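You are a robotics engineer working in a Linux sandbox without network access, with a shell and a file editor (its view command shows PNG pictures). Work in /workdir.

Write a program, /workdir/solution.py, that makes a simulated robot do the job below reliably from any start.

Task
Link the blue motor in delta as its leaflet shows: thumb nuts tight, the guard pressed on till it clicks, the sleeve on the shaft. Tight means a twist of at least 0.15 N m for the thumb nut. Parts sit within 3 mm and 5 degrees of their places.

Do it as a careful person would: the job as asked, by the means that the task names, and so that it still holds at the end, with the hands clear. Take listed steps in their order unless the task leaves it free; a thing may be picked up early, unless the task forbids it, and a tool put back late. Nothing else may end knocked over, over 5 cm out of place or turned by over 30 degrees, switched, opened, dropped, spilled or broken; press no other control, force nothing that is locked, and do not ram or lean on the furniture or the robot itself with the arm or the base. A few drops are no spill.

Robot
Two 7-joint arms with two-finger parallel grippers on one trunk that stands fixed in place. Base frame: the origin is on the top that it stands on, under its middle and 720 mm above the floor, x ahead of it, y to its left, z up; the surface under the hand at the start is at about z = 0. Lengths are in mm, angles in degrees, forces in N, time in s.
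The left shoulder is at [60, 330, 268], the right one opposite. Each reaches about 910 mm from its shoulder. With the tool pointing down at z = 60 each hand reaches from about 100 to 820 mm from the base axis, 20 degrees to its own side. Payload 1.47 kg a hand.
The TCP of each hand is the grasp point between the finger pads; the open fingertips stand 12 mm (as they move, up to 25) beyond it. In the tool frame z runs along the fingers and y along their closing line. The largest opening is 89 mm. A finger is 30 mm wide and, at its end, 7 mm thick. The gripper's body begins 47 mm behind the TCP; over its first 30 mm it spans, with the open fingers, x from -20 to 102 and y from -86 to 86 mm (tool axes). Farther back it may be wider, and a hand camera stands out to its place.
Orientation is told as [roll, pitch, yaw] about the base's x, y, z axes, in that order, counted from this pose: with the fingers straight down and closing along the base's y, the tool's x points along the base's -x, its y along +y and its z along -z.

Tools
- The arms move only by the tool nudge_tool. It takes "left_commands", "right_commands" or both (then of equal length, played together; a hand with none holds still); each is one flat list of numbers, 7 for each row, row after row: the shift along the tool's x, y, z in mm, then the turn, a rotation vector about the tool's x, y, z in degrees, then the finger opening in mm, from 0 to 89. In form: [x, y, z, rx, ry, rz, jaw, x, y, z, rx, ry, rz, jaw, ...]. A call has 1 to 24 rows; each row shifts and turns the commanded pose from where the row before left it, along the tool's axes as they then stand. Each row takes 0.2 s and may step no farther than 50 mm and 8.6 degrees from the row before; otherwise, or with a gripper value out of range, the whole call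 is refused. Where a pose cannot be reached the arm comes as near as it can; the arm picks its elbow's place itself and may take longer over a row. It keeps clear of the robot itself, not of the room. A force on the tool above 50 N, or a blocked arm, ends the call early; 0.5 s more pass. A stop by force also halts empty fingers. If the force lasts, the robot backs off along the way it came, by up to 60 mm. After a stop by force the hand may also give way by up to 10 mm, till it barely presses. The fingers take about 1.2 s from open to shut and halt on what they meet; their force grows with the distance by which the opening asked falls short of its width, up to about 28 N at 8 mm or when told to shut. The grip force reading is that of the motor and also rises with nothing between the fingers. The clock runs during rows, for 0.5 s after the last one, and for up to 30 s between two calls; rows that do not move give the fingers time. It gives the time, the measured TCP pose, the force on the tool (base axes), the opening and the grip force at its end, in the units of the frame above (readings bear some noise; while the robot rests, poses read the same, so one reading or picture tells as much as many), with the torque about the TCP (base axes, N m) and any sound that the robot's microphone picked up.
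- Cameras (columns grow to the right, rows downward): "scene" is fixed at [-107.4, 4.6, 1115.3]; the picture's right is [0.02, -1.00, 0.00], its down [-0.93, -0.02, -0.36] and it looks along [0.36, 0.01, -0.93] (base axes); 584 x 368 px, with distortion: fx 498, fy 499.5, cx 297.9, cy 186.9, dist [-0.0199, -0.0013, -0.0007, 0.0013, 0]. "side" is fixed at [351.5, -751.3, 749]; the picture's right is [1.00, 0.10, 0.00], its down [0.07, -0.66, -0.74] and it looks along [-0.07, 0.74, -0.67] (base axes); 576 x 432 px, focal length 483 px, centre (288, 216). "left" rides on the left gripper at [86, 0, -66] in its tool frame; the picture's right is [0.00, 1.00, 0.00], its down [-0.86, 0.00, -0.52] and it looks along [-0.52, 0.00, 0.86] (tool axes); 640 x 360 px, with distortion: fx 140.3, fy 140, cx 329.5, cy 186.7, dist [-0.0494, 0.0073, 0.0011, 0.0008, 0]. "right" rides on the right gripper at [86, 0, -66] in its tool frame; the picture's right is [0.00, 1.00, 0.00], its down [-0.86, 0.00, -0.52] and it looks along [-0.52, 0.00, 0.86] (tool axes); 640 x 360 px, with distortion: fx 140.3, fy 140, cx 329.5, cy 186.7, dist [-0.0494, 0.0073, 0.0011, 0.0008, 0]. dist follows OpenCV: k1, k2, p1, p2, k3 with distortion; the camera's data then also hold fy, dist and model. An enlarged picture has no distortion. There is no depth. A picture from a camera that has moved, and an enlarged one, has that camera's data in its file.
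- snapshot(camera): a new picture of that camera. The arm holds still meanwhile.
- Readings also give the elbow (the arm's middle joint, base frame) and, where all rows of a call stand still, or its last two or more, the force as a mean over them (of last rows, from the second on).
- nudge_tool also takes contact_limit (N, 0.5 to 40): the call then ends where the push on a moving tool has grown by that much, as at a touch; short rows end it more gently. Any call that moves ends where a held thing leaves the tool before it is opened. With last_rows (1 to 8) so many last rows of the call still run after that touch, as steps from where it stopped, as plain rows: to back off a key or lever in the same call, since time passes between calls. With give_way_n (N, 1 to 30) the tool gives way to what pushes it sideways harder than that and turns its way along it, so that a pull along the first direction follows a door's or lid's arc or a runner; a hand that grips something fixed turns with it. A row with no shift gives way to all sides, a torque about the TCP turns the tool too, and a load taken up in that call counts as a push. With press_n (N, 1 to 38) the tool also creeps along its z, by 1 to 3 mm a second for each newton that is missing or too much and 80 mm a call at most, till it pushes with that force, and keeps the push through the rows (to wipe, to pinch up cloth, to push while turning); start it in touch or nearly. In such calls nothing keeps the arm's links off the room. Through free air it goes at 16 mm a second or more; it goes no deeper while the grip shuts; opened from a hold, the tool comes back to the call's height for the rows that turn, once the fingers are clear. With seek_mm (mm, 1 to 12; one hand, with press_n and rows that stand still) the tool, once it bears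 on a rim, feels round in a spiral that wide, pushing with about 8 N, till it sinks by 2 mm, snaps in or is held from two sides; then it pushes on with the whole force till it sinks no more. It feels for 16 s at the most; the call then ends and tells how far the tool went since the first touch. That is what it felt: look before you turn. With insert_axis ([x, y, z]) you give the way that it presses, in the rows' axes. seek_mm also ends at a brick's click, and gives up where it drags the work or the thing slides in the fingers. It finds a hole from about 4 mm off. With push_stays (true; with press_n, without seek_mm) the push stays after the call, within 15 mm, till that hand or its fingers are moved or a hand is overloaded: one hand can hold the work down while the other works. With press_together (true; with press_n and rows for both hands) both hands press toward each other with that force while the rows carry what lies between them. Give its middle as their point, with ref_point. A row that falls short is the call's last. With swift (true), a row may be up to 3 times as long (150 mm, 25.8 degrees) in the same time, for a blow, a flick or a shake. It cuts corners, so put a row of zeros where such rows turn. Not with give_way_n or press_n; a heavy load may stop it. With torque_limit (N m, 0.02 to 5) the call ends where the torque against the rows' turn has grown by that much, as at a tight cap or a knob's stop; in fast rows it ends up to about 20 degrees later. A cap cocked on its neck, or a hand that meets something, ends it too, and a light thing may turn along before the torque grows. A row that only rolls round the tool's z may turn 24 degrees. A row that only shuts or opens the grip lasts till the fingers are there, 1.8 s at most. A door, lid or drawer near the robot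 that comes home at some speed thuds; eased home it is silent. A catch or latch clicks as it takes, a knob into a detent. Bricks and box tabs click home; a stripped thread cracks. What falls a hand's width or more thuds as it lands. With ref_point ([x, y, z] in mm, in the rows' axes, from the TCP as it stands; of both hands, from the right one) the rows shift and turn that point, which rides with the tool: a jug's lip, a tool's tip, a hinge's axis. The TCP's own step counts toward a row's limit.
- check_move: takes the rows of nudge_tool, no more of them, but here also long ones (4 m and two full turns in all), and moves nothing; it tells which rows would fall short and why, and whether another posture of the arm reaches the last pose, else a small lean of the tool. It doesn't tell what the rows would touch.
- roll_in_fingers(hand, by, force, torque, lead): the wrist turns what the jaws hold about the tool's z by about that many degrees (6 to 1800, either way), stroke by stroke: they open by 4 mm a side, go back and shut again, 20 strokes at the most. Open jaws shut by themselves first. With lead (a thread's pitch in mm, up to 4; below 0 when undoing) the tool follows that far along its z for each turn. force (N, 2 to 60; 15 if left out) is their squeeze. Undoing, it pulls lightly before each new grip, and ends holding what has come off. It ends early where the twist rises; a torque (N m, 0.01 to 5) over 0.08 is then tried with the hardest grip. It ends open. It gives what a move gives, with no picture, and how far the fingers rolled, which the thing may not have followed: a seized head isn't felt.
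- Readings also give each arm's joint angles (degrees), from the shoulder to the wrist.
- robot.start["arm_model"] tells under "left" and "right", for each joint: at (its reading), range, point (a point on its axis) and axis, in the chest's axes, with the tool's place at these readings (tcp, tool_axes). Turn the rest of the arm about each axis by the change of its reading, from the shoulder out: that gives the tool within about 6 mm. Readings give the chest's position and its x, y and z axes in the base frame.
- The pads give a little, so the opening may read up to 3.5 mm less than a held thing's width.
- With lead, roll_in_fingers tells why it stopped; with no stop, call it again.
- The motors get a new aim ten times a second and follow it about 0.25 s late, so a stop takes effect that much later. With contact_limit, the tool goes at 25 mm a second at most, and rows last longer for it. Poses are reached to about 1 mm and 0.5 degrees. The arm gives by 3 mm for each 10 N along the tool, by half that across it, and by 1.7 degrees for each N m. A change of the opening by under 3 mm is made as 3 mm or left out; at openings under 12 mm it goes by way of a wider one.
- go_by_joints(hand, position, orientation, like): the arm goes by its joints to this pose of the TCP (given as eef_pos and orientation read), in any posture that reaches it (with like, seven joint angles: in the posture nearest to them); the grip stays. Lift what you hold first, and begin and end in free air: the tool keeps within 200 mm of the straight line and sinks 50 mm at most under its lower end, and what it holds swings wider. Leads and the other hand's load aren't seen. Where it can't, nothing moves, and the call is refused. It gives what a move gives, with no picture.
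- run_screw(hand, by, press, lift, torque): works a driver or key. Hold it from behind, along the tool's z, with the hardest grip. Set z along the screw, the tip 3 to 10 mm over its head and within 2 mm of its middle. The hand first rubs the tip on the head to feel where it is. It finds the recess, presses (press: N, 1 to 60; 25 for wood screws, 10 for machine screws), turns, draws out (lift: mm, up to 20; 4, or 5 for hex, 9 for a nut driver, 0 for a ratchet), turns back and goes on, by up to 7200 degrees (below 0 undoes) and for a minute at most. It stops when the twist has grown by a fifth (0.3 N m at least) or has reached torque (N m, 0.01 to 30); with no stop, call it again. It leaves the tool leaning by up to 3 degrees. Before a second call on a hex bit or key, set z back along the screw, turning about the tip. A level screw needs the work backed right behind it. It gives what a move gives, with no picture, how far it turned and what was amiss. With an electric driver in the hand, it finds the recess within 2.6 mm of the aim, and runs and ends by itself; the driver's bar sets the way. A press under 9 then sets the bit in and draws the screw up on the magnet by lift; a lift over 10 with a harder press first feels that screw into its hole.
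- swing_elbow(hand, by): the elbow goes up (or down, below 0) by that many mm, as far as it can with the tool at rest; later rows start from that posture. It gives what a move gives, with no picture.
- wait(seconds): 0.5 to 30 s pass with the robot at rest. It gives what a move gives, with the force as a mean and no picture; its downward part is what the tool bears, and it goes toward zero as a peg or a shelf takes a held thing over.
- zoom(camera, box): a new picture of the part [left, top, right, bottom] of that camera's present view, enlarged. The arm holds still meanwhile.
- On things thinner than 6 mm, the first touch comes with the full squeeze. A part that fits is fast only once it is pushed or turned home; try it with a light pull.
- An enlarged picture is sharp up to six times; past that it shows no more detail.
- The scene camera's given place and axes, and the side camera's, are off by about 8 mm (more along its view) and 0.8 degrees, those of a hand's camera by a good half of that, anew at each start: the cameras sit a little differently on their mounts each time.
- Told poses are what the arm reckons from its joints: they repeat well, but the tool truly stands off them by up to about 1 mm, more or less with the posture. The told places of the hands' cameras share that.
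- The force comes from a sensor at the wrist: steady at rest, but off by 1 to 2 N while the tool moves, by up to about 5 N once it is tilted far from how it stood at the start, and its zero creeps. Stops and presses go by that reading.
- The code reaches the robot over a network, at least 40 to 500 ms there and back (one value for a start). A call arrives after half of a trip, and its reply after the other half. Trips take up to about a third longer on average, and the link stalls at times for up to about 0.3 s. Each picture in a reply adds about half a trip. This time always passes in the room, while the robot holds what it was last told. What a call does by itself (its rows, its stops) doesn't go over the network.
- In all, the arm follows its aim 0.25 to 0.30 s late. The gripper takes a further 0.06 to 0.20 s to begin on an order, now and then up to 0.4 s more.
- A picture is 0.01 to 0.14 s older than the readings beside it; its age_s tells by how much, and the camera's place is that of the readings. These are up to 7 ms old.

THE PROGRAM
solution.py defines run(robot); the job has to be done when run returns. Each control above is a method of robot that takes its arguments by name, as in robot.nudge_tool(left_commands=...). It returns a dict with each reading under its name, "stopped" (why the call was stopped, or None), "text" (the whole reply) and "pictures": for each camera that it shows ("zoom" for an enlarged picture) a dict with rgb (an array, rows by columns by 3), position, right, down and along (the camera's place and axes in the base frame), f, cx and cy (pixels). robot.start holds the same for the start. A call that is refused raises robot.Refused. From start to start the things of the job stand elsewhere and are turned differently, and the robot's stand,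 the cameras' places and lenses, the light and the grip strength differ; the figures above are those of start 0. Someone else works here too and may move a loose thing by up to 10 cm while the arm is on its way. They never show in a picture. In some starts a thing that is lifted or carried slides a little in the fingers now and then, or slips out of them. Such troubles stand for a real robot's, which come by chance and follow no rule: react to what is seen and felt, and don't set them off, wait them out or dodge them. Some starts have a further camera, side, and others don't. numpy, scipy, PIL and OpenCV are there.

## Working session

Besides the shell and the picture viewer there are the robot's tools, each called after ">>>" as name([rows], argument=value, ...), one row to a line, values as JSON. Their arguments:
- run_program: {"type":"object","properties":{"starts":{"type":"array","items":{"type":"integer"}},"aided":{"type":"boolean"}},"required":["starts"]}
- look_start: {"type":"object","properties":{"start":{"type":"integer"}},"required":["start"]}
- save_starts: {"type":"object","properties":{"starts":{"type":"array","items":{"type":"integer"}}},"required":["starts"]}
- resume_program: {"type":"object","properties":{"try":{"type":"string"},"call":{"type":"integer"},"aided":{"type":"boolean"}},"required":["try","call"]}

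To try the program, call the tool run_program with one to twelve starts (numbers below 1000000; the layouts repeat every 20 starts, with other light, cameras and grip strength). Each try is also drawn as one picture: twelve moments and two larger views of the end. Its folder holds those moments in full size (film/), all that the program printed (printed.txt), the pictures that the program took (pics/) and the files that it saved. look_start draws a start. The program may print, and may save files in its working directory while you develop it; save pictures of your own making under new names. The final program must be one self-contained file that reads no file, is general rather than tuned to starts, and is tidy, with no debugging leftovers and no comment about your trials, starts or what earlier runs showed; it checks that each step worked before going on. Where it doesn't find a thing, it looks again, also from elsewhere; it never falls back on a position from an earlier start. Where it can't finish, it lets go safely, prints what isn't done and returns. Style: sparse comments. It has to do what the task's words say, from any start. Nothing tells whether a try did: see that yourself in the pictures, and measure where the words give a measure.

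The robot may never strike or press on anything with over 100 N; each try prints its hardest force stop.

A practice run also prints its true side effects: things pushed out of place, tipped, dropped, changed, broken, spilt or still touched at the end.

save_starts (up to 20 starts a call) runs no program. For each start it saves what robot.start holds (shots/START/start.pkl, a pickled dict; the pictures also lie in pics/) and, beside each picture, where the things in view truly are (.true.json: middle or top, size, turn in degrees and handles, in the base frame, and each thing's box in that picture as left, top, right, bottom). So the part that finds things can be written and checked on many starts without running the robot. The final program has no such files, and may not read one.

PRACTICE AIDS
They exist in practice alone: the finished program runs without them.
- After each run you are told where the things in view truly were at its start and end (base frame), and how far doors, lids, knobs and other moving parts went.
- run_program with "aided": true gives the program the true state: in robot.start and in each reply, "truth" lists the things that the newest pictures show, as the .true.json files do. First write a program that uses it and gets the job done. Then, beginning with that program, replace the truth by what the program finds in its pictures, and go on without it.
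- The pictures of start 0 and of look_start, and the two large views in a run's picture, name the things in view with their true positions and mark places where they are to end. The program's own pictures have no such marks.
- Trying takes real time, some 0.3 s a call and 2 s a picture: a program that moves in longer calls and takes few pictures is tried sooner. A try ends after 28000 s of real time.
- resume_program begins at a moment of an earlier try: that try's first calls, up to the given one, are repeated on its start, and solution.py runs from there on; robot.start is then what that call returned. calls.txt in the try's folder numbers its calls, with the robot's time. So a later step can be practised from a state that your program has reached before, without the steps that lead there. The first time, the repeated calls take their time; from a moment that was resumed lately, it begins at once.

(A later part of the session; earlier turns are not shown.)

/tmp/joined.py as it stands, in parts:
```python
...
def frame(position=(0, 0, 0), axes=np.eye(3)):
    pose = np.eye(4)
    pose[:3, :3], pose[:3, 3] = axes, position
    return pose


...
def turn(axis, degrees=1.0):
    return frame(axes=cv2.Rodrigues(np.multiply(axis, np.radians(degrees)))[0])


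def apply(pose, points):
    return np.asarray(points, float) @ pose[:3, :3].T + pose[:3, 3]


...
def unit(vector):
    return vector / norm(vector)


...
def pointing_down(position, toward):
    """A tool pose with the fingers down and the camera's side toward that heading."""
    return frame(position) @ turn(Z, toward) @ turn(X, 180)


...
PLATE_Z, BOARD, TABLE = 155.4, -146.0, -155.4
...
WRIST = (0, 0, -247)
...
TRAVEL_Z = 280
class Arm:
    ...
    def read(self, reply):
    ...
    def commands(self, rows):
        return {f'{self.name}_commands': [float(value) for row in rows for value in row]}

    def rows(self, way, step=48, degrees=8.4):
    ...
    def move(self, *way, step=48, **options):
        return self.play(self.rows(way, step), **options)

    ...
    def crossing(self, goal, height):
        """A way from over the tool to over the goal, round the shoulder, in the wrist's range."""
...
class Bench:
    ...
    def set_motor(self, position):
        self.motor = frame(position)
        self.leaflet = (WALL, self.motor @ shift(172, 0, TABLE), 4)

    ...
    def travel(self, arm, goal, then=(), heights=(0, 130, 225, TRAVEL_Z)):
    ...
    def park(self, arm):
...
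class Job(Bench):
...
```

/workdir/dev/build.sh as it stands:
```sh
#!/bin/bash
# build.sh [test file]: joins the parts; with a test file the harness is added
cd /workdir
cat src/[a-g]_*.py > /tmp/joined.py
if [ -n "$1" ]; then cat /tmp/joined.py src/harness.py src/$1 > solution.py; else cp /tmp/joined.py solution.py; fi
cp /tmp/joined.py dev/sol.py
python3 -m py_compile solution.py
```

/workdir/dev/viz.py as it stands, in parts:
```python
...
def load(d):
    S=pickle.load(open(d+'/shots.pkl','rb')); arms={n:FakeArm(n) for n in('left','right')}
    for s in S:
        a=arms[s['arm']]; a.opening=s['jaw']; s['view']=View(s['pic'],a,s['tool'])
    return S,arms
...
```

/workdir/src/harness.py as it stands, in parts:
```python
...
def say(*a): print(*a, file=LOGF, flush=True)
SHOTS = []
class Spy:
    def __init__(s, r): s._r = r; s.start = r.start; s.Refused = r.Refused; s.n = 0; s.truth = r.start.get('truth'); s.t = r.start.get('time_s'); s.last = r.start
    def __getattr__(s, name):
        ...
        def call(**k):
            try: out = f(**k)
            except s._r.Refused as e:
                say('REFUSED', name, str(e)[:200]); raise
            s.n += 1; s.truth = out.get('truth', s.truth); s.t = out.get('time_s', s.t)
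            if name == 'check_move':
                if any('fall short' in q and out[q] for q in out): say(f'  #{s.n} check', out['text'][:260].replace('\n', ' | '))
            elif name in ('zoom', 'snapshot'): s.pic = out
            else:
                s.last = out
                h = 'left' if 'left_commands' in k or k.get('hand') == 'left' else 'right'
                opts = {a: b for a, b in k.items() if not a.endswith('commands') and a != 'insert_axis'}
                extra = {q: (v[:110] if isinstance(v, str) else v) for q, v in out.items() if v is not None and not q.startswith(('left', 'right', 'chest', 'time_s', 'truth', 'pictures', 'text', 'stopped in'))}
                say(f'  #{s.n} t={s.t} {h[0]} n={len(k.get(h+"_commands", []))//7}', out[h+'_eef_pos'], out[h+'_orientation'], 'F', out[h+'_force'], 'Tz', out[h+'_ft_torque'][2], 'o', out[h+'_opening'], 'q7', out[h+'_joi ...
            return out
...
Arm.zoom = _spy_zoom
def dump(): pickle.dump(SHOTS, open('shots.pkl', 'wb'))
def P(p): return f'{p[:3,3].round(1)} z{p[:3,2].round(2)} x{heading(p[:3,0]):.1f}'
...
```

```bash
cd /workdir && awk '/======== link 3/{c++} /======== thumb nut 2/{c=0} c>=1' runs/015_start1/log.txt | cut -c1-230
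```

```text
attempt ======== link 3 t=124.1 real=160 cpu=30
  #117 t=129.9 l n=24 [258.0, 3.3, 226.2] [-0.2, 0.0, 9.0] F [0.3, 0.0, 0.1] Tz 0.01 o 24.8 q7 -62.9  
  #118 t=132.3 l n=9 [234.5, 1.5, 96.7] [0.4, 0.2, -34.4] F [-0.2, 0.0, 0.2] Tz 0.01 o 24.8 q7 -98.9  
examine -> #119 link [242.8  -0.4  14.3] tilt 0 x146 merit 0.93
recheck -> True
  #121 t=136.0 l n=4 [233.4, 6.0, 98.1] [-0.2, -12.0, -34.3] F [-0.8, 0.3, 0.0] Tz 0.01 o 24.8 q7 -94.4  
pick left link hold 0 [239.    2.2  37.5] z[ 0.17 -0.12 -0.98] x145.7
  #122 t=138.4 l n=5 [239.0, 3.3, 52.0] [-0.2, -12.0, -34.2] F [-0.1, 0.2, 0.4] Tz 0.01 o 24.8 q7 -94.2 {'contact_limit': 6} 
  #123 t=140.0 l n=5 [239.3, 1.7, 37.5] [0.2, -12.2, -34.4] F [0.0, 0.3, 0.3] Tz -0.01 o 24.8 q7 -93.6 {'contact_limit': 6} 
  #124 t=141.2 l n=1 [239.3, 1.7, 37.5] [0.2, -12.2, -34.3] F [-0.2, 0.1, 0.2] Tz 0.01 o 15.1 q7 -93.6  
  #125 t=142.7 l n=4 [233.7, 5.8, 97.6] [-0.1, -12.0, -34.3] F [-0.3, 0.3, 0.3] Tz 0.01 o 15.1 q7 -94.4  
sight_held [ 2.   0.  28.8] z[-0.21 -0.   -0.98] x0.0
sight_held -> #126 True [ 1.7  0.1 29.7] z[-0.2  -0.   -0.98] x1.0 0.81
pick -> True
  #128 t=148.3 l n=24 [320.7, 37.6, 224.4] [4.9, -0.7, 116.3] F [-0.3, 0.0, 0.1] Tz 0.02 o 14.7 q7 25.0  
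  #129 t=150.9 l n=10 [358.0, 51.1, 212.0] [-0.1, -11.5, -179.8] F [-0.2, 0.1, 0.0] Tz 0.01 o 14.7 q7 72.7  
  #130 t=151.9 l n=1 [357.3, 51.0, 203.3] [-0.1, -11.5, -179.9] F [0.0, 0.1, -0.2] Tz 0.01 o 14.7 q7 72.7 {'contact_limit': 8} 
sight_held [ 1.7  0.1 29.7] z[-0.2  -0.   -0.98] x1.0
sight_held -> #131 True [ 1.4  0.1 30.1] z[-0.2   0.   -0.98] x1.1 0.79
sight_motor -> #132 True [353.2  10.7 154.6] z[-0.  0.  1.] x-0.2 0.74
  #134 t=153.2 l n=1 [358.3, 51.1, 203.5] [-0.1, -11.5, -179.2] F [-0.2, 0.0, 0.0] Tz 0.0 o 14.7 q7 73.1  
line_up -> [358.   50.8 184.4] z[-0.2  -0.   -0.98] x0.9
  #135 t=154.9 l n=9 [358.2, 50.7, 196.5] [-0.1, -11.5, -179.2] F [-0.8, 0.1, -0.1] Tz 0.01 o 14.7 q7 73.0 {'contact_limit': 5} {'stopped': 'stopped in row 6 (left hand): the force on the tool changed by as much as was asked; the 
  #136 t=173.3 l n=5 [356.4, 50.7, 183.3] [0.0, -11.5, 179.7] F [5.0, -0.4, 7.1] Tz -0.01 o 14.7 q7 69.9 {'press_n': 8, 'seek_mm': 4} {'the left tool went since the first touch': [-1.3, 0.1, -0.3]}
insert -> True off [-1.55 -0.12 -1.1 ] load [ 5.2 -0.4  7.1]
  #137 t=174.1 l n=1 [356.3, 50.7, 183.3] [-0.2, -11.5, 180.0] F [3.4, 0.0, 3.9] Tz 0.01 o 14.7 q7 69.9  
  #138 t=175.7 l n=1 [356.3, 50.8, 183.2] [-0.2, -11.5, 179.9] F [-0.2, 0.0, 0.0] Tz 0.01 o 20.8 q7 69.9  
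  #139 t=176.6 l n=2 [353.5, 51.1, 207.0] [-0.1, -11.4, 180.0] F [-0.2, 0.3, 0.0] Tz 0.01 o 20.8 q7 69.6  
  #140 t=177.9 l n=1 [354.1, 50.8, 231.8] [-0.1, -11.4, 180.0] F [-0.4, 0.1, 0.0] Tz 0.0 o 44.7 q7 69.6  
finish_part -> True [-0.3  0.   0.1] z[-0.  0.  1.] x-0.5 0.93
attempt -> True
attempt ======== thumb nut 1 t=177.9 real=255 cpu=33
  #143 t=180.4 l n=6 [477.7, 11.1, 103.0] [-0.1, -0.3, 170.0] F [-0.2, 0.3, 0.1] Tz 0.01 o 30.0 q7 61.1  
examine -> #144 nut [476.5  15.5  20.1] tilt 0 x7 merit 0.91
recheck -> True
  #146 t=182.3 l n=1 [476.2, 15.5, 102.4] [0.0, -0.3, 174.6] F [-0.2, 0.2, 0.0] Tz 0.0 o 30.0 q7 65.2  
pick left nut hold 3 [476.5  15.5  43.1] z[ 0.  0. -1.] x-5.4
  #147 t=184.7 l n=5 [476.5, 15.6, 56.1] [0.0, -0.3, 174.5] F [-0.2, -0.2, 0.1] Tz -0.01 o 30.0 q7 67.3 {'contact_limit': 6} 
  #148 t=186.3 l n=5 [476.4, 15.0, 42.8] [-0.2, 0.1, 174.5] F [-0.2, 0.0, 0.0] Tz 0.01 o 30.0 q7 68.4 {'contact_limit': 6} 
  #149 t=187.7 l n=1 [476.4, 15.1, 42.7] [-0.2, 0.1, 174.5] F [-0.2, 0.0, 0.2] Tz 0.0 o 0.0 q7 68.4  
  #150 t=189.1 l n=1 [476.4, 15.1, 42.7] [-0.2, 0.1, 174.5] F [0.0, -0.1, 0.2] Tz 0.01 o 30.0 q7 68.4  
  #151 t=190.4 l n=4 [476.4, 15.9, 103.9] [-0.2, 0.2, 174.5] F [0.1, 0.2, 0.2] Tz 0.01 o 30.0 q7 65.4  
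pick -> WARN
attempt -> False
attempt ======== thumb nut 1 t=190.4 real=265 cpu=34
  #153 t=197.7 l n=20 [150.1, 599.1, 289.6] [-0.1, -0.1, -159.8] F [0.0, 0.1, 0.3] Tz 0.01 o 30.0 q7 22.7  
  #155 t=201.5 r n=12 [454.4, -293.3, 104.1] [0.3, 0.0, 163.6] F [0.3, -0.2, -0.5] Tz 0.0 o 30.0 q7 69.3  
examine -> #156 nut [ 456.2 -294.9   20.1] tilt 0 x4 merit 0.93
recheck -> True
  #158 t=203.2 r n=1 [455.6, -294.9, 102.7] [-0.1, -0.4, 161.1] F [0.0, -0.1, -0.2] Tz -0.01 o 30.0 q7 71.2  
pick right nut hold 3 [ 456.2 -294.9   43.1] z[-0. -0. -1.] x-19.0
  #159 t=205.6 r n=5 [455.5, -293.9, 56.7] [-0.1, -0.4, 161.1] F [0.3, -0.2, 0.0] Tz -0.01 o 30.0 q7 73.0 {'contact_limit': 6} 
  #160 t=207.2 r n=5 [456.1, -294.9, 42.7] [-0.1, 0.0, 161.0] F [0.4, -0.2, 0.1] Tz -0.02 o 30.0 q7 73.8 {'contact_limit': 6} 
  #161 t=208.7 r n=1 [456.0, -294.9, 42.7] [-0.1, 0.0, 161.1] F [0.0, 0.0, -0.1] Tz -0.01 o 20.8 q7 73.8  
  #162 t=210.0 r n=4 [455.5, -294.8, 103.3] [-0.1, 0.0, 161.1] F [0.0, 0.2, -0.3] Tz -0.01 o 20.8 q7 71.4  
sight_held [ 0.1  0.  34.1] z[ 0. -0. -1.] x45.0
sight_held -> #163 True [ 1.6 -0.1 32.2] z[-0. -0. -1.] x45.0 0.92
pick -> True
  #165 t=213.1 r n=10 [372.1, -28.1, 214.3] [0.0, -0.3, 164.5] F [0.3, 0.2, -0.4] Tz 0.0 o 20.8 q7 92.2  
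  #166 t=214.0 r n=1 [371.9, -27.9, 204.3] [0.1, -0.3, 164.5] F [0.2, 0.0, -0.3] Tz -0.01 o 20.8 q7 92.4 {'contact_limit': 8} 
sight_held [ 1.6 -0.1 32.2] z[-0. -0. -1.] x45.0
sight_held -> #167 True [ 1.9 -0.  32.1] z[-0.01 -0.   -1.  ] x45.0 0.88
sight_motor -> #168 True [351.1  11.5 154.5] z[-0.  0.  1.] x0.3 0.8
  #170 t=215.2 r n=1 [370.2, -27.6, 204.4] [0.0, -0.3, 165.2] F [0.4, -0.3, -0.3] Tz 0.0 o 20.8 q7 92.0  
sight_held [ 1.9 -0.  32.1] z[-0.01 -0.   -1.  ] x45.0
sight_held -> #171 True [ 1.9 -0.  32. ] z[-0.01 -0.   -1.  ] x45.0 0.88
sight_motor -> #172 True [351.1  11.3 154.7] z[-0.  0.  1.] x0.3 0.78
  #174 t=216.4 r n=1 [369.4, -28.0, 205.4] [0.0, -0.3, 165.2] F [0.2, -0.1, -0.3] Tz -0.01 o 20.8 q7 92.0  
line_up -> [369.7 -28.3 193.7] z[-0.01  0.01 -1.  ] x-14.7
  #175 t=217.8 r n=6 [369.7, -28.1, 201.3] [0.1, -0.2, 165.2] F [0.3, -0.4, 0.8] Tz -0.01 o 20.8 q7 91.9 {'contact_limit': 5} {'stopped': 'stopped in row 4 (right hand): the force on the tool changed by as much as was asked; the c
  #176 t=222.2 r n=5 [372.0, -30.3, 196.1] [-0.4, -0.3, 165.7] F [0.8, 0.1, 0.6] Tz 0.01 o 20.8 q7 90.9 {'press_n': 8, 'seek_mm': 4} {'stopped': 'stopped in row 5 (right hand): it sank and bears again, or is held from two sides; t
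insert -> True off [ 2.34 -2.    2.35] load [0.6 0.2 0.9]
  #177 t=223.4 r n=3 [372.4, -29.6, 195.6] [-0.2, -0.5, 112.3] F [3.2, 2.1, 1.1] Tz 0.01 o 20.8 q7 135.7 {'torque_limit': 0.15} 
  #178 t=224.4 r n=1 [371.7, -29.9, 194.8] [-0.1, -0.5, 112.5] F [0.3, 0.2, -0.1] Tz -0.02 o 26.9 q7 135.5  
  #179 t=225.2 r n=1 [371.1, -29.4, 196.1] [-0.1, 0.0, 112.5] F [0.4, 0.0, -0.2] Tz -0.01 o 26.9 q7 135.6  
  #180 t=228.1 r n=12 [370.9, -29.0, 196.0] [0.0, 0.2, 32.4] F [0.3, 0.3, -0.1] Tz -0.01 o 26.9 q7 -118.4  
  #181 t=228.9 r n=1 [370.9, -29.0, 195.8] [-0.1, 0.2, 32.2] F [0.6, 0.2, -0.1] Tz -0.02 o 26.9 q7 -118.1  
  #182 t=230.1 r n=1 [372.1, -30.6, 195.8] [-0.3, 0.3, 32.1] F [1.6, -3.9, 0.5] Tz -0.01 o 20.4 q7 -118.2  
  #183 t=232.9 r n=11 [373.3, -30.9, 194.9] [0.0, 0.2, 129.6] F [3.4, -6.0, 1.0] Tz 0.01 o 20.4 q7 122.0 {'torque_limit': 0.15} 
  #184 t=234.8 r n=1 [373.3, -31.0, 194.9] [0.0, 0.2, 129.5] F [0.4, -0.1, -0.3] Tz -0.01 o 27.3 q7 122.0  
  #185 t=235.6 r n=1 [368.8, -26.2, 196.2] [-0.1, -0.3, 130.0] F [0.2, 0.2, 0.1] Tz -0.01 o 27.3 q7 122.0  
  #186 t=238.7 r n=12 [369.8, -27.6, 196.2] [0.2, 0.3, 36.0] F [1.2, -2.1, 0.3] Tz -0.03 o 27.5 q7 -121.5  
  #187 t=239.5 r n=1 [371.4, -28.1, 196.2] [0.2, 0.2, 36.0] F [0.2, -0.2, -0.1] Tz -0.02 o 27.3 q7 -121.7  
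  #188 t=240.9 r n=1 [373.2, -30.1, 196.3] [-0.1, 0.3, 35.7] F [2.3, -4.9, 0.7] Tz -0.01 o 19.1 q7 -121.7  
  #189 t=244.0 r n=12 [372.7, -30.0, 195.5] [0.1, 0.0, 130.3] F [3.1, -3.8, 0.4] Tz 0.0 o 19.1 q7 122.1 {'torque_limit': 0.15} 
  #190 t=245.4 r n=1 [372.6, -30.0, 195.5] [0.1, 0.0, 130.3] F [0.1, 0.1, -0.2] Tz 0.0 o 26.5 q7 122.1  
  #191 t=246.2 r n=1 [370.8, -28.3, 196.6] [0.1, 0.0, 130.3] F [0.4, 0.0, -0.4] Tz -0.01 o 26.5 q7 122.2  
  #192 t=249.2 r n=12 [370.8, -27.8, 196.9] [0.2, 0.0, 36.7] F [0.6, 0.0, -0.1] Tz -0.01 o 26.5 q7 -122.3  
  #193 t=250.0 r n=1 [371.4, -28.9, 195.6] [0.1, 0.0, 36.5] F [0.4, 0.2, -0.2] Tz -0.01 o 26.5 q7 -122.1  
  #194 t=251.2 r n=1 [372.5, -30.4, 196.7] [-0.1, 0.1, 36.4] F [1.9, -4.3, 0.5] Tz 0.0 o 19.9 q7 -122.2  
  #195 t=254.2 r n=12 [373.3, -30.4, 196.0] [0.3, 0.4, 130.0] F [2.5, -6.3, 3.5] Tz 0.01 o 19.5 q7 123.0 {'torque_limit': 0.15} 
  #196 t=255.8 r n=1 [373.3, -30.4, 195.9] [0.3, 0.4, 130.0] F [0.2, 0.0, 0.1] Tz -0.01 o 26.9 q7 122.9  
  #197 t=256.6 r n=1 [370.6, -27.6, 195.7] [-0.3, 0.1, 130.5] F [0.1, 0.1, -0.2] Tz -0.02 o 26.9 q7 123.0  
  #198 t=259.7 r n=12 [371.0, -27.5, 196.0] [0.2, -0.2, 37.5] F [1.0, 0.2, 0.0] Tz -0.01 o 26.9 q7 -122.8  
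  #199 t=260.5 r n=1 [370.9, -28.7, 195.9] [0.1, -0.1, 37.3] F [0.4, -0.2, 0.0] Tz 0.0 o 26.9 q7 -122.8  
  #200 t=261.9 r n=1 [372.1, -30.2, 196.2] [-0.1, -0.1, 37.2] F [2.2, -4.1, 0.5] Tz 0.0 o 20.8 q7 -122.8  
  #201 t=264.8 r n=12 [373.1, -30.3, 195.3] [0.1, 0.2, 130.4] F [3.5, -4.9, 1.0] Tz 0.02 o 20.4 q7 123.1 {'torque_limit': 0.15} 
  #202 t=266.4 r n=1 [373.1, -30.3, 195.2] [0.1, 0.2, 130.4] F [0.2, 0.1, -0.2] Tz 0.0 o 26.5 q7 123.0  
  #203 t=267.2 r n=1 [370.9, -27.6, 196.3] [0.1, 0.3, 130.5] F [0.2, 0.2, -0.2] Tz 0.0 o 26.5 q7 123.3  
  #204 t=270.2 r n=12 [370.4, -28.0, 196.1] [0.1, 0.2, 37.9] F [0.6, -0.8, -0.7] Tz -0.02 o 26.9 q7 -123.1  
  #205 t=271.0 r n=1 [370.5, -28.0, 196.1] [0.1, 0.1, 37.7] F [0.6, -0.2, -0.3] Tz -0.01 o 26.9 q7 -122.9  
  #206 t=272.4 r n=1 [372.2, -30.2, 196.2] [-0.2, 0.2, 37.5] F [2.9, -5.1, 0.7] Tz -0.03 o 20.8 q7 -122.9  
  #207 t=275.4 r n=12 [373.0, -30.4, 195.5] [0.0, 0.2, 130.7] F [2.9, -5.9, 3.5] Tz 0.01 o 20.8 q7 123.5 {'torque_limit': 0.15} 
  #208 t=277.0 r n=1 [372.9, -30.4, 195.5] [0.0, 0.2, 130.7] F [0.2, 0.3, -0.2] Tz -0.01 o 26.9 q7 123.5  
  #209 t=277.8 r n=1 [370.6, -27.5, 195.3] [-0.1, -0.1, 131.0] F [0.4, 0.1, 0.0] Tz -0.01 o 26.9 q7 123.4  
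  #210 t=280.8 r n=12 [370.5, -27.8, 195.8] [0.3, -0.1, 38.4] F [0.3, -0.1, -0.4] Tz -0.02 o 26.9 q7 -123.5  
  #211 t=281.6 r n=1 [370.4, -27.8, 195.8] [-0.2, 0.1, 38.2] F [0.2, 0.1, 0.1] Tz -0.01 o 26.9 q7 -123.3  
  #212 t=283.0 r n=1 [372.4, -29.9, 195.9] [-0.4, 0.1, 38.2] F [3.0, -3.2, 0.5] Tz -0.04 o 20.8 q7 -123.5  
  #213 t=285.9 r n=12 [372.8, -30.2, 195.3] [0.1, 0.2, 130.9] F [2.7, -5.9, 1.5] Tz 0.01 o 20.8 q7 123.9 {'torque_limit': 0.15} 
  #214 t=287.4 r n=1 [372.7, -30.2, 195.2] [0.0, 0.2, 130.9] F [0.2, 0.2, -0.1] Tz -0.01 o 26.9 q7 123.8  
  #215 t=288.1 r n=1 [370.5, -27.5, 195.9] [0.0, 0.3, 130.9] F [0.1, 0.1, -0.1] Tz -0.01 o 26.9 q7 124.1  
  #216 t=291.1 r n=12 [370.3, -28.1, 196.0] [0.2, 0.1, 39.4] F [0.3, 0.3, 0.1] Tz -0.01 o 26.9 q7 -124.3  
  #217 t=291.9 r n=1 [371.6, -28.3, 196.0] [0.1, 0.1, 39.1] F [0.2, 0.1, 0.2] Tz -0.02 o 26.9 q7 -124.2  
  #218 t=293.1 r n=1 [372.4, -29.7, 196.0] [-0.1, 0.1, 38.9] F [3.0, -3.5, 0.4] Tz -0.02 o 20.4 q7 -124.2  
  #219 t=296.1 r n=12 [372.8, -29.8, 195.4] [0.0, 0.0, 130.7] F [2.3, -4.4, 3.1] Tz 0.02 o 20.4 q7 124.5 {'torque_limit': 0.15} 
  #220 t=297.5 r n=1 [372.8, -29.8, 195.4] [0.0, 0.0, 130.6] F [-0.1, 0.2, -0.3] Tz -0.01 o 26.5 q7 124.5  
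  #221 t=298.2 r n=1 [370.3, -27.9, 195.2] [0.0, 0.0, 130.7] F [0.3, 0.1, -0.1] Tz -0.01 o 26.5 q7 124.7  
  #222 t=301.2 r n=12 [370.6, -27.9, 195.9] [0.2, -0.2, 39.7] F [0.2, 0.0, -0.3] Tz -0.01 o 26.5 q7 -124.6  
  #223 t=302.0 r n=1 [370.7, -28.1, 195.7] [0.1, -0.2, 39.4] F [0.0, 0.1, -0.3] Tz -0.01 o 26.5 q7 -124.3  
  #224 t=303.2 r n=1 [372.3, -29.7, 195.9] [-0.1, -0.2, 39.2] F [3.2, -3.7, -0.1] Tz -0.04 o 19.9 q7 -124.3  
  #225 t=308.4 r n=23 [372.8, -30.0, 195.0] [-0.1, 0.1, 130.7] F [3.4, -2.8, -0.3] Tz -0.01 o 19.5 q7 124.9 {'torque_limit': 0.15} 
  #226 t=309.8 r n=1 [372.7, -30.0, 195.0] [-0.2, 0.2, 130.7] F [0.4, 0.2, -0.1] Tz -0.01 o 26.9 q7 125.0  
  #227 t=310.6 r n=1 [370.6, -27.9, 196.6] [0.3, 0.0, 131.1] F [0.2, -0.2, -0.4] Tz 0.0 o 26.9 q7 124.5  
  #228 t=313.5 r n=12 [370.9, -28.0, 196.6] [0.1, 0.1, 39.9] F [0.2, 0.3, -0.1] Tz -0.01 o 26.9 q7 -124.7  
  #229 t=314.3 r n=1 [370.9, -28.0, 196.9] [0.1, 0.1, 39.6] F [0.0, 0.2, -0.3] Tz -0.01 o 26.9 q7 -124.4  
  #230 t=315.7 r n=1 [372.1, -29.4, 197.0] [-0.2, 0.1, 39.4] F [2.7, -3.9, 0.4] Tz -0.02 o 19.5 q7 -124.4  
  #231 t=318.7 r n=23 [372.4, -29.0, 196.4] [0.1, -0.2, -83.6] F [0.5, 0.1, -0.5] Tz -0.08 o 19.1 q7 -6.6 {'torque_limit': 0.15} {'stopped': 'stopped in row 13 (right hand): the torque grew by the amount asked; the commanded pose 
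  #232 t=319.4 r n=1 [372.4, -29.0, 196.4] [0.1, -0.2, -89.3] F [1.2, 0.7, 0.2] Tz 0.23 o 19.5 q7 -1.4  
  #233 t=320.2 r n=1 [372.5, -28.8, 196.4] [0.1, -0.2, -95.1] F [0.9, 0.1, 0.0] Tz 0.32 o 19.5 q7 3.9  
  #234 t=321.4 r n=1 [372.5, -28.9, 196.3] [0.1, -0.2, -95.7] F [0.5, 0.2, -0.4] Tz 0.0 o 26.9 q7 4.4  
tighten -> True
  #235 t=322.4 r n=2 [372.0, -29.1, 221.6] [0.1, -0.2, -95.6] F [0.4, 0.0, -0.3] Tz -0.01 o 26.9 q7 3.9  
  #236 t=323.7 r n=1 [372.2, -29.2, 246.6] [0.1, -0.2, -95.6] F [0.7, 0.0, -0.3] Tz -0.01 o 44.7 q7 3.3  
finish_part -> True [ 1.5 -0.8  1.8] z[-0.02 -0.    1.  ] x7.7 0.90
attempt -> True
```

```bash
cd /workdir && python3 -c "
import pickle,pprint,glob
for s in (0,5):
    S=pickle.load(open(f'shots/{s}/start.pkl','rb'))
    pprint.pprint(S['arm_model'],width=200,compact=True) if s==0 else None
    print({k:v for k,v in S.items() if k not in('pictures','arm_model','text','truth')})
for s in range(20):
    S=pickle.load(open(f'shots/{s}/start.pkl','rb')); print(s,S['left_joint angles'],S['right_joint angles'],S['left_eef_pos'],S['right_eef_pos'],S['chest position'], list(S['pictures']))
"; grep "^pick \(left\|right\)" runs/015_start5/log.txt;  awk '/======== shaft sleeve/{c++} c==2' runs/015_start5/log.txt | cut -c1-280 | head -20; grep -c "check right" runs/015_start5/log.txt
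```

```text
{'left': {'at': [67.45, -38.31, -26.41, 117.58, -16.15, 97.41, -135.96],
          'axis': [[0.0, 0.0, -1.0], [0.9236, 0.3834, 0.0], [0.2377, -0.5726, -0.7847], [0.6933, 0.6658, -0.2758], [-0.7131, 0.6892, -0.1288], [0.695, 0.7191, 0.0001], [0.0, -0.0002, 1.0]],
          'point': [[60.0, 330.0, 0.0], [60.0, 330.0, 0.0], [-9.6, 497.8, 229.9], [26.1, 472.6, 259.1], [278.4, 258.8, 377.0], [278.4, 258.8, 377.0], [333.0, 206.0, 280.0]],
          'range': [[-175.0, 175.0], [-116.0, 118.0], [-175.0, 175.0], [-3.0, 181.0], [-175.0, 175.0], [-95.0, 178.0], [-175.0, 175.0]],
          'slides': [False, False, False, False, False, False, False],
          'tcp': [333.0, 206.0, 130.2],
          'tool_axes': [[-1.0, -0.0003, 0.0], [-0.0003, 1.0, 0.0002], [0.0, 0.0002, -1.0]]},
 'right': {'at': [44.39, -25.97, -0.84, 114.42, -0.37, 91.52, -136.39],
           'axis': [[0.0, 0.0, 1.0], [-0.6995, 0.7146, 0.0], [-0.3129, -0.3063, 0.899], [-0.69, 0.7238, 0.0064], [0.7236, 0.6897, 0.0269], [-0.6899, 0.7239, 0.0], [0.0003, 0.0003, -1.0]],
           'point': [[60.0, -330.0, 0.0], [60.0, -330.0, 0.0], [-31.7, -419.7, 263.5], [2.6, -387.3, 286.4], [249.3, -152.9, 373.1], [249.3, -152.9, 373.1], [304.3, -100.4, 276.2]],
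           'range': [[-175.0, 175.0], [-116.0, 118.0], [-175.0, 175.0], [-3.0, 181.0], [-175.0, 175.0], [-95.0, 178.0], [-175.0, 175.0]],
           'slides': [False, False, False, False, False, False, False],
           'tcp': [304.3, -100.4, 126.4],
           'tool_axes': [[-1.0, -0.0003, -0.0003], [-0.0003, 1.0, 0.0003], [0.0003, 0.0003, -1.0]]}}
{'stopped': None, 'time_s': 0.0, 'left_eef_pos': [332.7, 206.2, 398.2], 'left_orientation': [0.0, 0.0, 0.0], 'left_force': [0.0, 0.0, 0.0], 'left_ft_torque': [0.0, 0.0, 0.0], 'left_opening': 88.9, 'left_grasp_force': 0.1, 'left_joint angles': [67.5, -38.3, -26.4, 117.6, -16.2, 97.4, -136.0], 'left_elbow': [26.3, 472.9, 527.1], 'right_eef_pos': [304.6, -100.2, 394.3], 'right_orientation': [0.0, 0.0, 0.0], 'right_force': [0.0, 0.0, 0.0], 'right_ft_torque': [0.0, 0.0, 0.0], 'right_opening': 88.9, 'right_grasp_force': 0.0, 'right_joint angles': [44.4, -26.0, -0.8, 114.4, -0.4, 91.5, -136.4], 'right_elbow': [3.0, -386.8, 554.0], 'chest position': [-0.0, -0.1, 268.2], 'chest axes': [[1.0, 0.0004, 0.0], [-0.0004, 1.0, 0.0], [0.0, 0.0, 1.0]]}
{'stopped': None, 'time_s': 0.0, 'left_eef_pos': [387.5, 55.7, 315.9], 'left_orientation': [0.0, 0.0, 0.0], 'left_force': [0.0, 0.0, 0.0], 'left_ft_torque': [0.0, 0.0, 0.0], 'left_opening': 88.8, 'left_grasp_force': 0.1, 'left_joint angles': [36.8, -10.1, 2.9, 113.3, 0.5, 76.8, -140.5], 'left_elbow': [58.0, 327.8, 565.9], 'right_eef_pos': [329.7, -213.0, 366.5], 'right_orientation': [0.0, 0.0, 0.1], 'right_force': [0.0, 0.0, 0.0], 'right_ft_torque': [0.0, 0.0, 0.0], 'right_opening': 88.8, 'right_grasp_force': 0.1, 'right_joint angles': [62.1, -40.3, -24.6, 124.8, -15.7, 92.7, -138.0], 'right_elbow': [8.0, -475.0, 522.0], 'chest position': [0.0, 0.0, 267.9], 'chest axes': [[1.0, 0.0004, 0.0], [-0.0004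, 1.0, 0.0], [0.0, 0.0, 1.0]]}
0 [67.5, -38.3, -26.4, 117.6, -16.2, 97.4, -136.0] [44.4, -26.0, -0.8, 114.4, -0.4, 91.5, -136.4] [332.7, 206.2, 398.2] [304.6, -100.2, 394.3] [-0.0, -0.1, 268.2] ['scene', 'right', 'left', 'side']
1 [69.6, -26.2, -27.9, 111.9, -12.0, 91.6, -136.2] [68.7, -32.8, -27.5, 115.5, -14.5, 94.2, -136.0] [364.2, 145.0, 389.9] [349.2, -177.8, 392.4] [-0.0, 0.1, 267.9] ['scene', 'right', 'left', 'side']
2 [38.6, -17.7, -2.9, 115.8, -0.9, 81.7, -144.0] [63.8, -39.0, -24.7, 119.3, -15.2, 96.9, -137.7] [377.2, 107.3, 344.6] [328.6, -212.5, 393.7] [-0.1, 0.1, 268.0] ['scene', 'right', 'left', 'side']
3 [44.0, -30.1, -11.9, 123.9, -5.9, 85.7, -145.9] [61.1, -34.3, -24.3, 126.2, -13.5, 85.9, -138.4] [348.8, 178.2, 351.7] [346.3, -183.0, 340.4] [0.0, 0.0, 268.0] ['scene', 'right', 'left', 'side']
4 [56.2, -22.7, -19.0, 123.5, -7.5, 78.3, -140.0] [76.2, -39.6, -42.5, 121.5, -25.5, 89.9, -139.0] [369.6, 129.2, 315.7] [394.8, -241.1, 340.9] [-0.2, -0.2, 268.1] ['scene', 'right', 'left', 'side']
5 [36.8, -10.1, 2.9, 113.3, 0.5, 76.8, -140.5] [62.1, -40.3, -24.6, 124.8, -15.7, 92.7, -138.0] [387.5, 55.7, 315.9] [329.7, -213.0, 366.5] [0.0, 0.0, 267.9] ['scene', 'right', 'left', 'side']
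6 [37.9, -12.0, 0.8, 115.2, 0.2, 76.9, -141.3] [73.3, -45.7, -39.2, 121.8, -27.0, 96.0, -139.4] [385.3, 68.8, 315.7] [373.5, -273.3, 359.2] [0.0, 0.0, 267.9] ['scene', 'right', 'left', 'side']
7 [50.7, -50.1, -8.3, 125.0, -6.6, 104.8, -136.3] [41.1, -16.6, 6.2, 109.8, 1.7, 86.8, -133.3] [231.0, 221.8, 410.6] [317.6, -38.3, 374.3] [0.0, -0.1, 267.9] ['scene', 'right', 'left', 'side']
8 [45.4, -26.1, -11.8, 126.9, -5.3, 78.8, -144.2] [58.2, -37.7, -23.7, 132.4, -14.4, 83.2, -139.2] [360.2, 153.3, 315.9] [337.3, -198.3, 315.4] [-0.0, -0.0, 268.0] ['scene', 'right', 'left', 'side']
9 [62.6, -34.9, -25.0, 125.6, -14.2, 86.7, -137.6] [59.7, -25.4, -22.4, 124.9, -9.6, 78.9, -138.9] [345.4, 183.6, 344.7] [366.0, -139.3, 316.2] [-0.0, -0.0, 268.0] ['scene', 'right', 'left', 'side']
10 [62.7, -29.3, -24.4, 120.8, -11.7, 86.3, -137.9] [52.3, -18.4, -14.5, 120.5, -4.7, 77.3, -140.5] [357.9, 159.7, 354.1] [377.2, -105.9, 316.5] [-0.2, -0.2, 268.0] ['scene', 'right', 'left', 'side']
11 [64.3, -31.4, -26.0, 124.0, -13.3, 85.0, -137.1] [50.2, -37.8, -7.5, 121.7, -4.6, 95.8, -136.2] [354.5, 166.2, 340.6] [276.3, -162.1, 396.4] [-0.1, 0.2, 268.2] ['scene', 'right', 'left', 'side']
12 [51.1, -26.1, -6.2, 106.2, -2.8, 99.8, -135.0] [54.0, -19.3, -15.8, 113.2, -5.1, 85.5, -140.6] [298.6, 116.7, 441.6] [374.1, -114.6, 363.9] [0.1, -0.1, 268.1] ['scene', 'right', 'left', 'side']
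13 [-39.8, -31.4, 13.5, 125.6, 7.0, 85.2, 151.2] [29.4, 9.5, 11.6, 85.6, -1.9, 85.0, -139.0] [359.5, 446.8, 345.7] [462.8, 4.3, 349.5] [0.2, -0.1, 267.9] ['scene', 'right', 'left', 'side']
14 [43.7, -8.4, 8.0, 98.7, 1.2, 89.6, -128.3] [60.4, -51.7, -28.7, 115.6, -23.7, 110.5, -147.2] [320.3, -10.9, 394.1] [312.6, -342.1, 426.6] [0.0, 0.1, 268.0] ['scene', 'right', 'left', 'side']
15 [63.3, -26.7, -24.5, 120.0, -10.8, 84.8, -137.8] [58.5, -21.2, -19.8, 115.9, -7.1, 84.2, -139.4] [363.1, 146.0, 348.8] [372.3, -121.2, 354.0] [-0.1, 0.1, 268.0] ['scene', 'right', 'left', 'side']
16 [87.0, -34.9, -48.1, 113.6, -25.3, 91.3, -136.0] [59.2, -32.9, -23.6, 129.6, -12.8, 81.2, -139.0] [414.8, 205.3, 359.0] [349.8, -176.1, 315.9] [0.0, -0.1, 268.0] ['scene', 'right', 'left', 'side']
17 [-27.3, 33.4, 92.6, 82.3, -33.7, 97.8, -119.2] [51.6, -47.7, -9.2, 129.0, -6.9, 98.2, -135.6] [462.4, 23.0, 377.6] [249.0, -201.8, 382.0] [-0.0, 0.0, 268.1] ['scene', 'right', 'left', 'side']
18 [46.0, -28.6, -3.4, 110.1, -1.6, 98.6, -137.1] [49.1, -34.1, -6.3, 119.1, -3.5, 94.9, -136.5] [294.0, 128.0, 430.6] [285.8, -145.8, 399.5] [0.2, 0.0, 268.0] ['scene', 'right', 'left', 'side']
19 [38.6, -17.5, -2.8, 115.8, -0.8, 81.8, -143.9] [61.4, -43.6, -24.1, 126.2, -16.4, 94.6, -138.0] [376.7, 106.3, 343.4] [318.8, -227.5, 367.9] [-0.0, 0.0, 268.1] ['scene', 'right', 'left', 'side']
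pick right link hold 0 [220.8 282.6  36.5] z[ 0.  0. -1.] x127.2
pick right link hold 0 [196.5 235.8  36.2] z[ 0. -0. -1.] x0.7
pick right link hold 0 [292.  139.3  36.1] z[ 0. -0. -1.] x70.3
pick right nut hold 7 [ 372.3 -128.5   43.1] z[ 0.  0. -1.] x-23.5
pick right nut hold 4 [ 378.4 -412.7   42.7] z[ 0. -0. -1.] x7.5
pick right nut hold 5 [ 139.  -154.4   43.3] z[ 0. -0. -1.] x75.0
pick right nut hold 2 [ 237.1 -269.6   42.9] z[-0. -0. -1.] x-21.1
pick right nut hold 3 [ 250.5 -436.8   34. ] z[-0. -0. -1.] x-88.3
pick right nut hold 1 [ 306.6 -328.2   44.1] z[ 0.  0. -1.] x-9.5
pick left guard hold 8 [362.5 236.2  75.5] z[-0.  0. -1.] x34.0
attempt ======== shaft sleeve t=935.8 real=1343 cpu=61
  #688 check left hand would fall short: row 7, 8, 9 (row 7: the arm is stretched; short by 33.0 mm and 1.0 degrees; no clear posture reaches the last pose from here; it does with the tool turned by [-21.0, 20.0, 4.0] degrees about the base axes)
  #689 check left hand would fall short: row 7, 8, 9 (row 7: the arm is stretched; short by 52.0 mm and 1.0 degrees; no clear posture reaches the last pose from here; it does with the tool turned by [-21.0, 20.0, 4.0] degrees about the base axes)
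  #690 check left hand would fall short: row 9 (row 9: the arm would meet the robot's body; short by 5.0 mm and 0.0 degrees; no clear posture reaches the last pose from here; it does with the tool turned by [-11.0, 10.0, 1.0] degrees about the base axes)
  #691 check left hand would fall short: row 8, 9 (row 8: the arm would meet the robot's body; short by 23.0 mm and 0.0 degrees; no clear posture reaches the last pose from here; it does with the tool turned by [-11.0, 10.0, 0.0] degrees about the base axes)
  #692 check left hand would fall short: row 8, 9 (row 8: the arm would meet the robot's body; short by 24.0 mm and 0.0 degrees; no clear posture reaches the last pose from here; it does with the tool turned by [-11.0, 10.0, 0.0] degrees about the base axes)
  #693 check left hand would fall short: row 9 (row 9: the arm would meet the robot's body; short by 56.0 mm and 0.0 degrees; no clear posture reaches the last pose from here; it does with the tool turned by [-11.0, 10.0, -2.0] degrees about the base axes)
  #694 check left hand would fall short: row 9 (row 9: the arm would meet the robot's body; short by 51.0 mm and 0.0 degrees; no clear posture reaches the last pose from here; it does with the tool turned by [-11.0, 10.0, -2.0] degrees about the base axes)
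  #695 check left hand would fall short: row 7, 8, 9 (row 7: the arm is stretched; short by 55.0 mm and 1.0 degrees; no clear posture reaches the last pose from here; it does with the tool turned by [-21.0, 20.0, 6.0] degrees about the base axes)
  #696 check left hand would fall short: row 8, 9 (row 8: the arm would meet the robot's body; short by 23.0 mm and 0.0 degrees; no clear posture reaches the last pose from here; it does with the tool turned by [0.0, 15.0, 0.0] degrees about the base axes)
  #697 check left hand would fall short: row 8, 9 (row 8: the arm would meet the robot's body; short by 24.0 mm and 0.0 degrees; no clear posture reaches the last pose from here; it does with the tool turned by [0.0, 15.0, 0.0] degrees about the base axes)
  #698 check left hand would fall short: row 9 (row 9: the arm would meet the robot's body; short by 60.0 mm and 0.0 degrees; no clear posture reaches the last pose from here; it does with the tool turned by [0.0, 15.0, -3.0] degrees about the base axes)
  #699 check right hand would fall short: row 5 (row 5: the arm would meet the robot's body; short by 56.0 mm and 0.0 degrees; no clear posture reaches the last pose from here; it does with the tool turned by [0.0, 12.0, -9.0] degrees about the base axes)
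  #700 check right hand would fall short: row 5 (row 5: the arm would meet the robot's body; short by 14.0 mm and 0.0 degrees; no clear posture reaches the last pose from here; it does with the tool turned by [0.0, 12.0, -9.0] degrees about the base axes)
  #701 check right hand would fall short: row 4, 5, 6 (row 4: the arm would meet the robot's body; short by 68.0 mm and 9.0 degrees; no clear posture reaches the last pose from here; it does with the tool turned by [-11.0, 9.0, -6.0] degrees about the base axes)
  #702 check right hand would fall short: row 6 (row 6: the arm would meet the robot's body; short by 17.0 mm and 0.0 degrees; no clear posture reaches the last pose from here; it does with the tool turned by [-11.0, 9.0, -6.0] degrees about the base axes)
  #703 check left hand would fall short: row 9 (row 9: the arm would meet the robot's body; short by 5.0 mm and 0.0 degrees; no clear posture reaches the last pose from here; it does with the tool turned by [-11.0, 10.0, 1.0] degrees about the base axes)
  #704 check left hand would fall short: row 9 (row 9: the arm would meet the robot's body; short by 5.0 mm and 0.0 degrees; no clear posture reaches the last pose from here; it does with the tool turned by [-11.0, 10.0, 1.0] degrees about the base axes)
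  #705 check left hand would fall short: row 9 (row 9: the arm would meet the robot's body; short by 4.0 mm and 0.0 degrees; no clear posture reaches the last pose from here; it does with the tool turned by [-11.0, 10.0, -1.0] degrees about the base axes)
  #706 check right hand would fall short: row 4 (row 4: the arm would meet the robot's body; short by 24.0 mm and 0.0 degrees; no clear posture reaches the last pose from here; it does with the tool turned by [0.0, 11.0, 11.0] degrees about the base axes)
121
```

View /workdir/runs/015_start1/film.png

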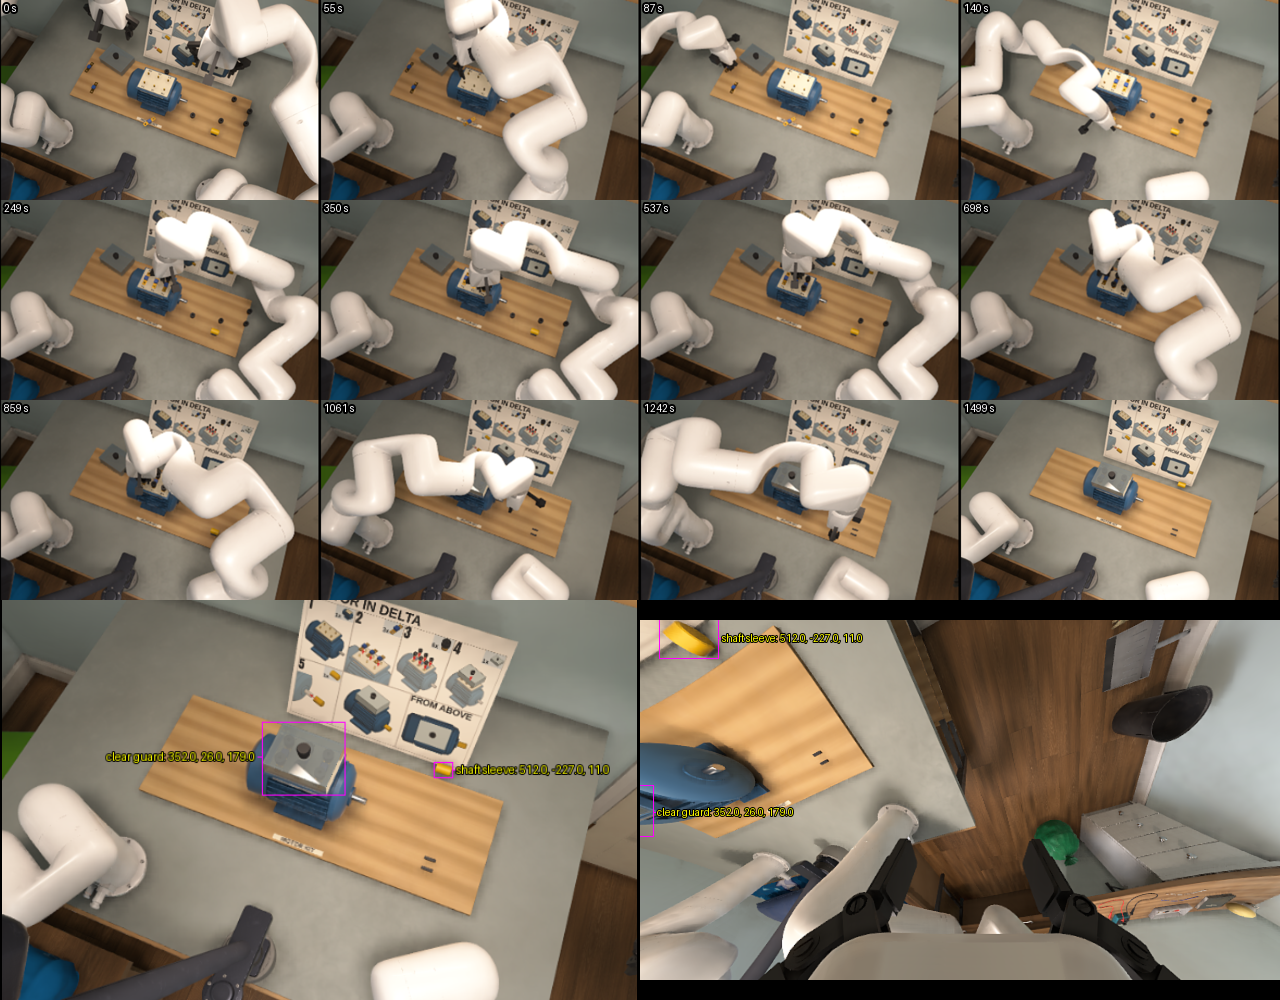

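```bash
cd /workdir && python3 - <<'EOF'
import re
p='src/harness.py'; s=open(p).read()
s=s.replace("""'q7', out[h+'_joint angles'][6], opts or '', extra or '')""","""'q', ' '.join(f'{v:.0f}' for v in out[h+'_joint angles']), 'ez', round(out[h+'_elbow'][2]), opts or '', extra or '')
                POSTURES.append((s.n, s.t, h, out['left_joint angles'], out['right_joint angles']))""")
s=s.replace("SHOTS = []\n","SHOTS = []; POSTURES = []\n")
s=s.replace("def dump(): pickle.dump(SHOTS, open('shots.pkl', 'wb'))","def dump(): pickle.dump(SHOTS, open('shots.pkl', 'wb')); pickle.dump(POSTURES, open('postures.pkl', 'wb'))")
open(p,'w').write(s)
EOF
cat > src/t_reach.py <<'EOF'
def _work(self):
    robot = self.robot
    key = round(robot.start['left_joint angles'][0])
    job = {68: 0, 67: 0, 70: 1, 39: 2, 44: 3}[key]
    for arm in self.arms: arm.move(frame((*arm.aim[:2, 3], TRAVEL_Z + 20), arm.aim[:3, :3]))
    self.set_motor((353, 0, PLATE_Z))
    L, R = self.arms
    self.park(L)
    for by in (300, -100, 300):
        L.read(robot.swing_elbow(hand='left', by=by))
    self.travel(R, pointing_down((380, -330, 280), 0))
    for by in (300,):
        R.read(robot.swing_elbow(hand='right', by=by))
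    R.aim = R.pose
    out = []
    r = (120, 137, 160, 190)[job]
    for yaw in (0, 90, -90):
        for rad in (0, 8, 15, 24):
            for tan in (0, 15, -15, 27, -27, 45, -45):
                tool = frame((60 + r, -330, 41)) @ turn(Y, rad) @ turn(X, tan) @ pointing_down((0, 0, 0), yaw)
                hover = frame(60 * unit(Z - tool[:3, 2])) @ tool
                way = R.crossing(hover, 130) + [hover, tool]
                t = time.time()
                rep = robot._r.check_move(**R.commands(R.rows(way, 1000, 170)))
                say('RES', r, yaw, rad, tan, (apply(tool, WRIST) - R.shoulder).round(), len(R.rows(way, 1000, 170)), round(time.time() - t, 1), rep['text'][:230].replace('\n', '|'))
Job.work = _work
EOF
dev/build.sh t_reach.py
```

```text
(no output)
```

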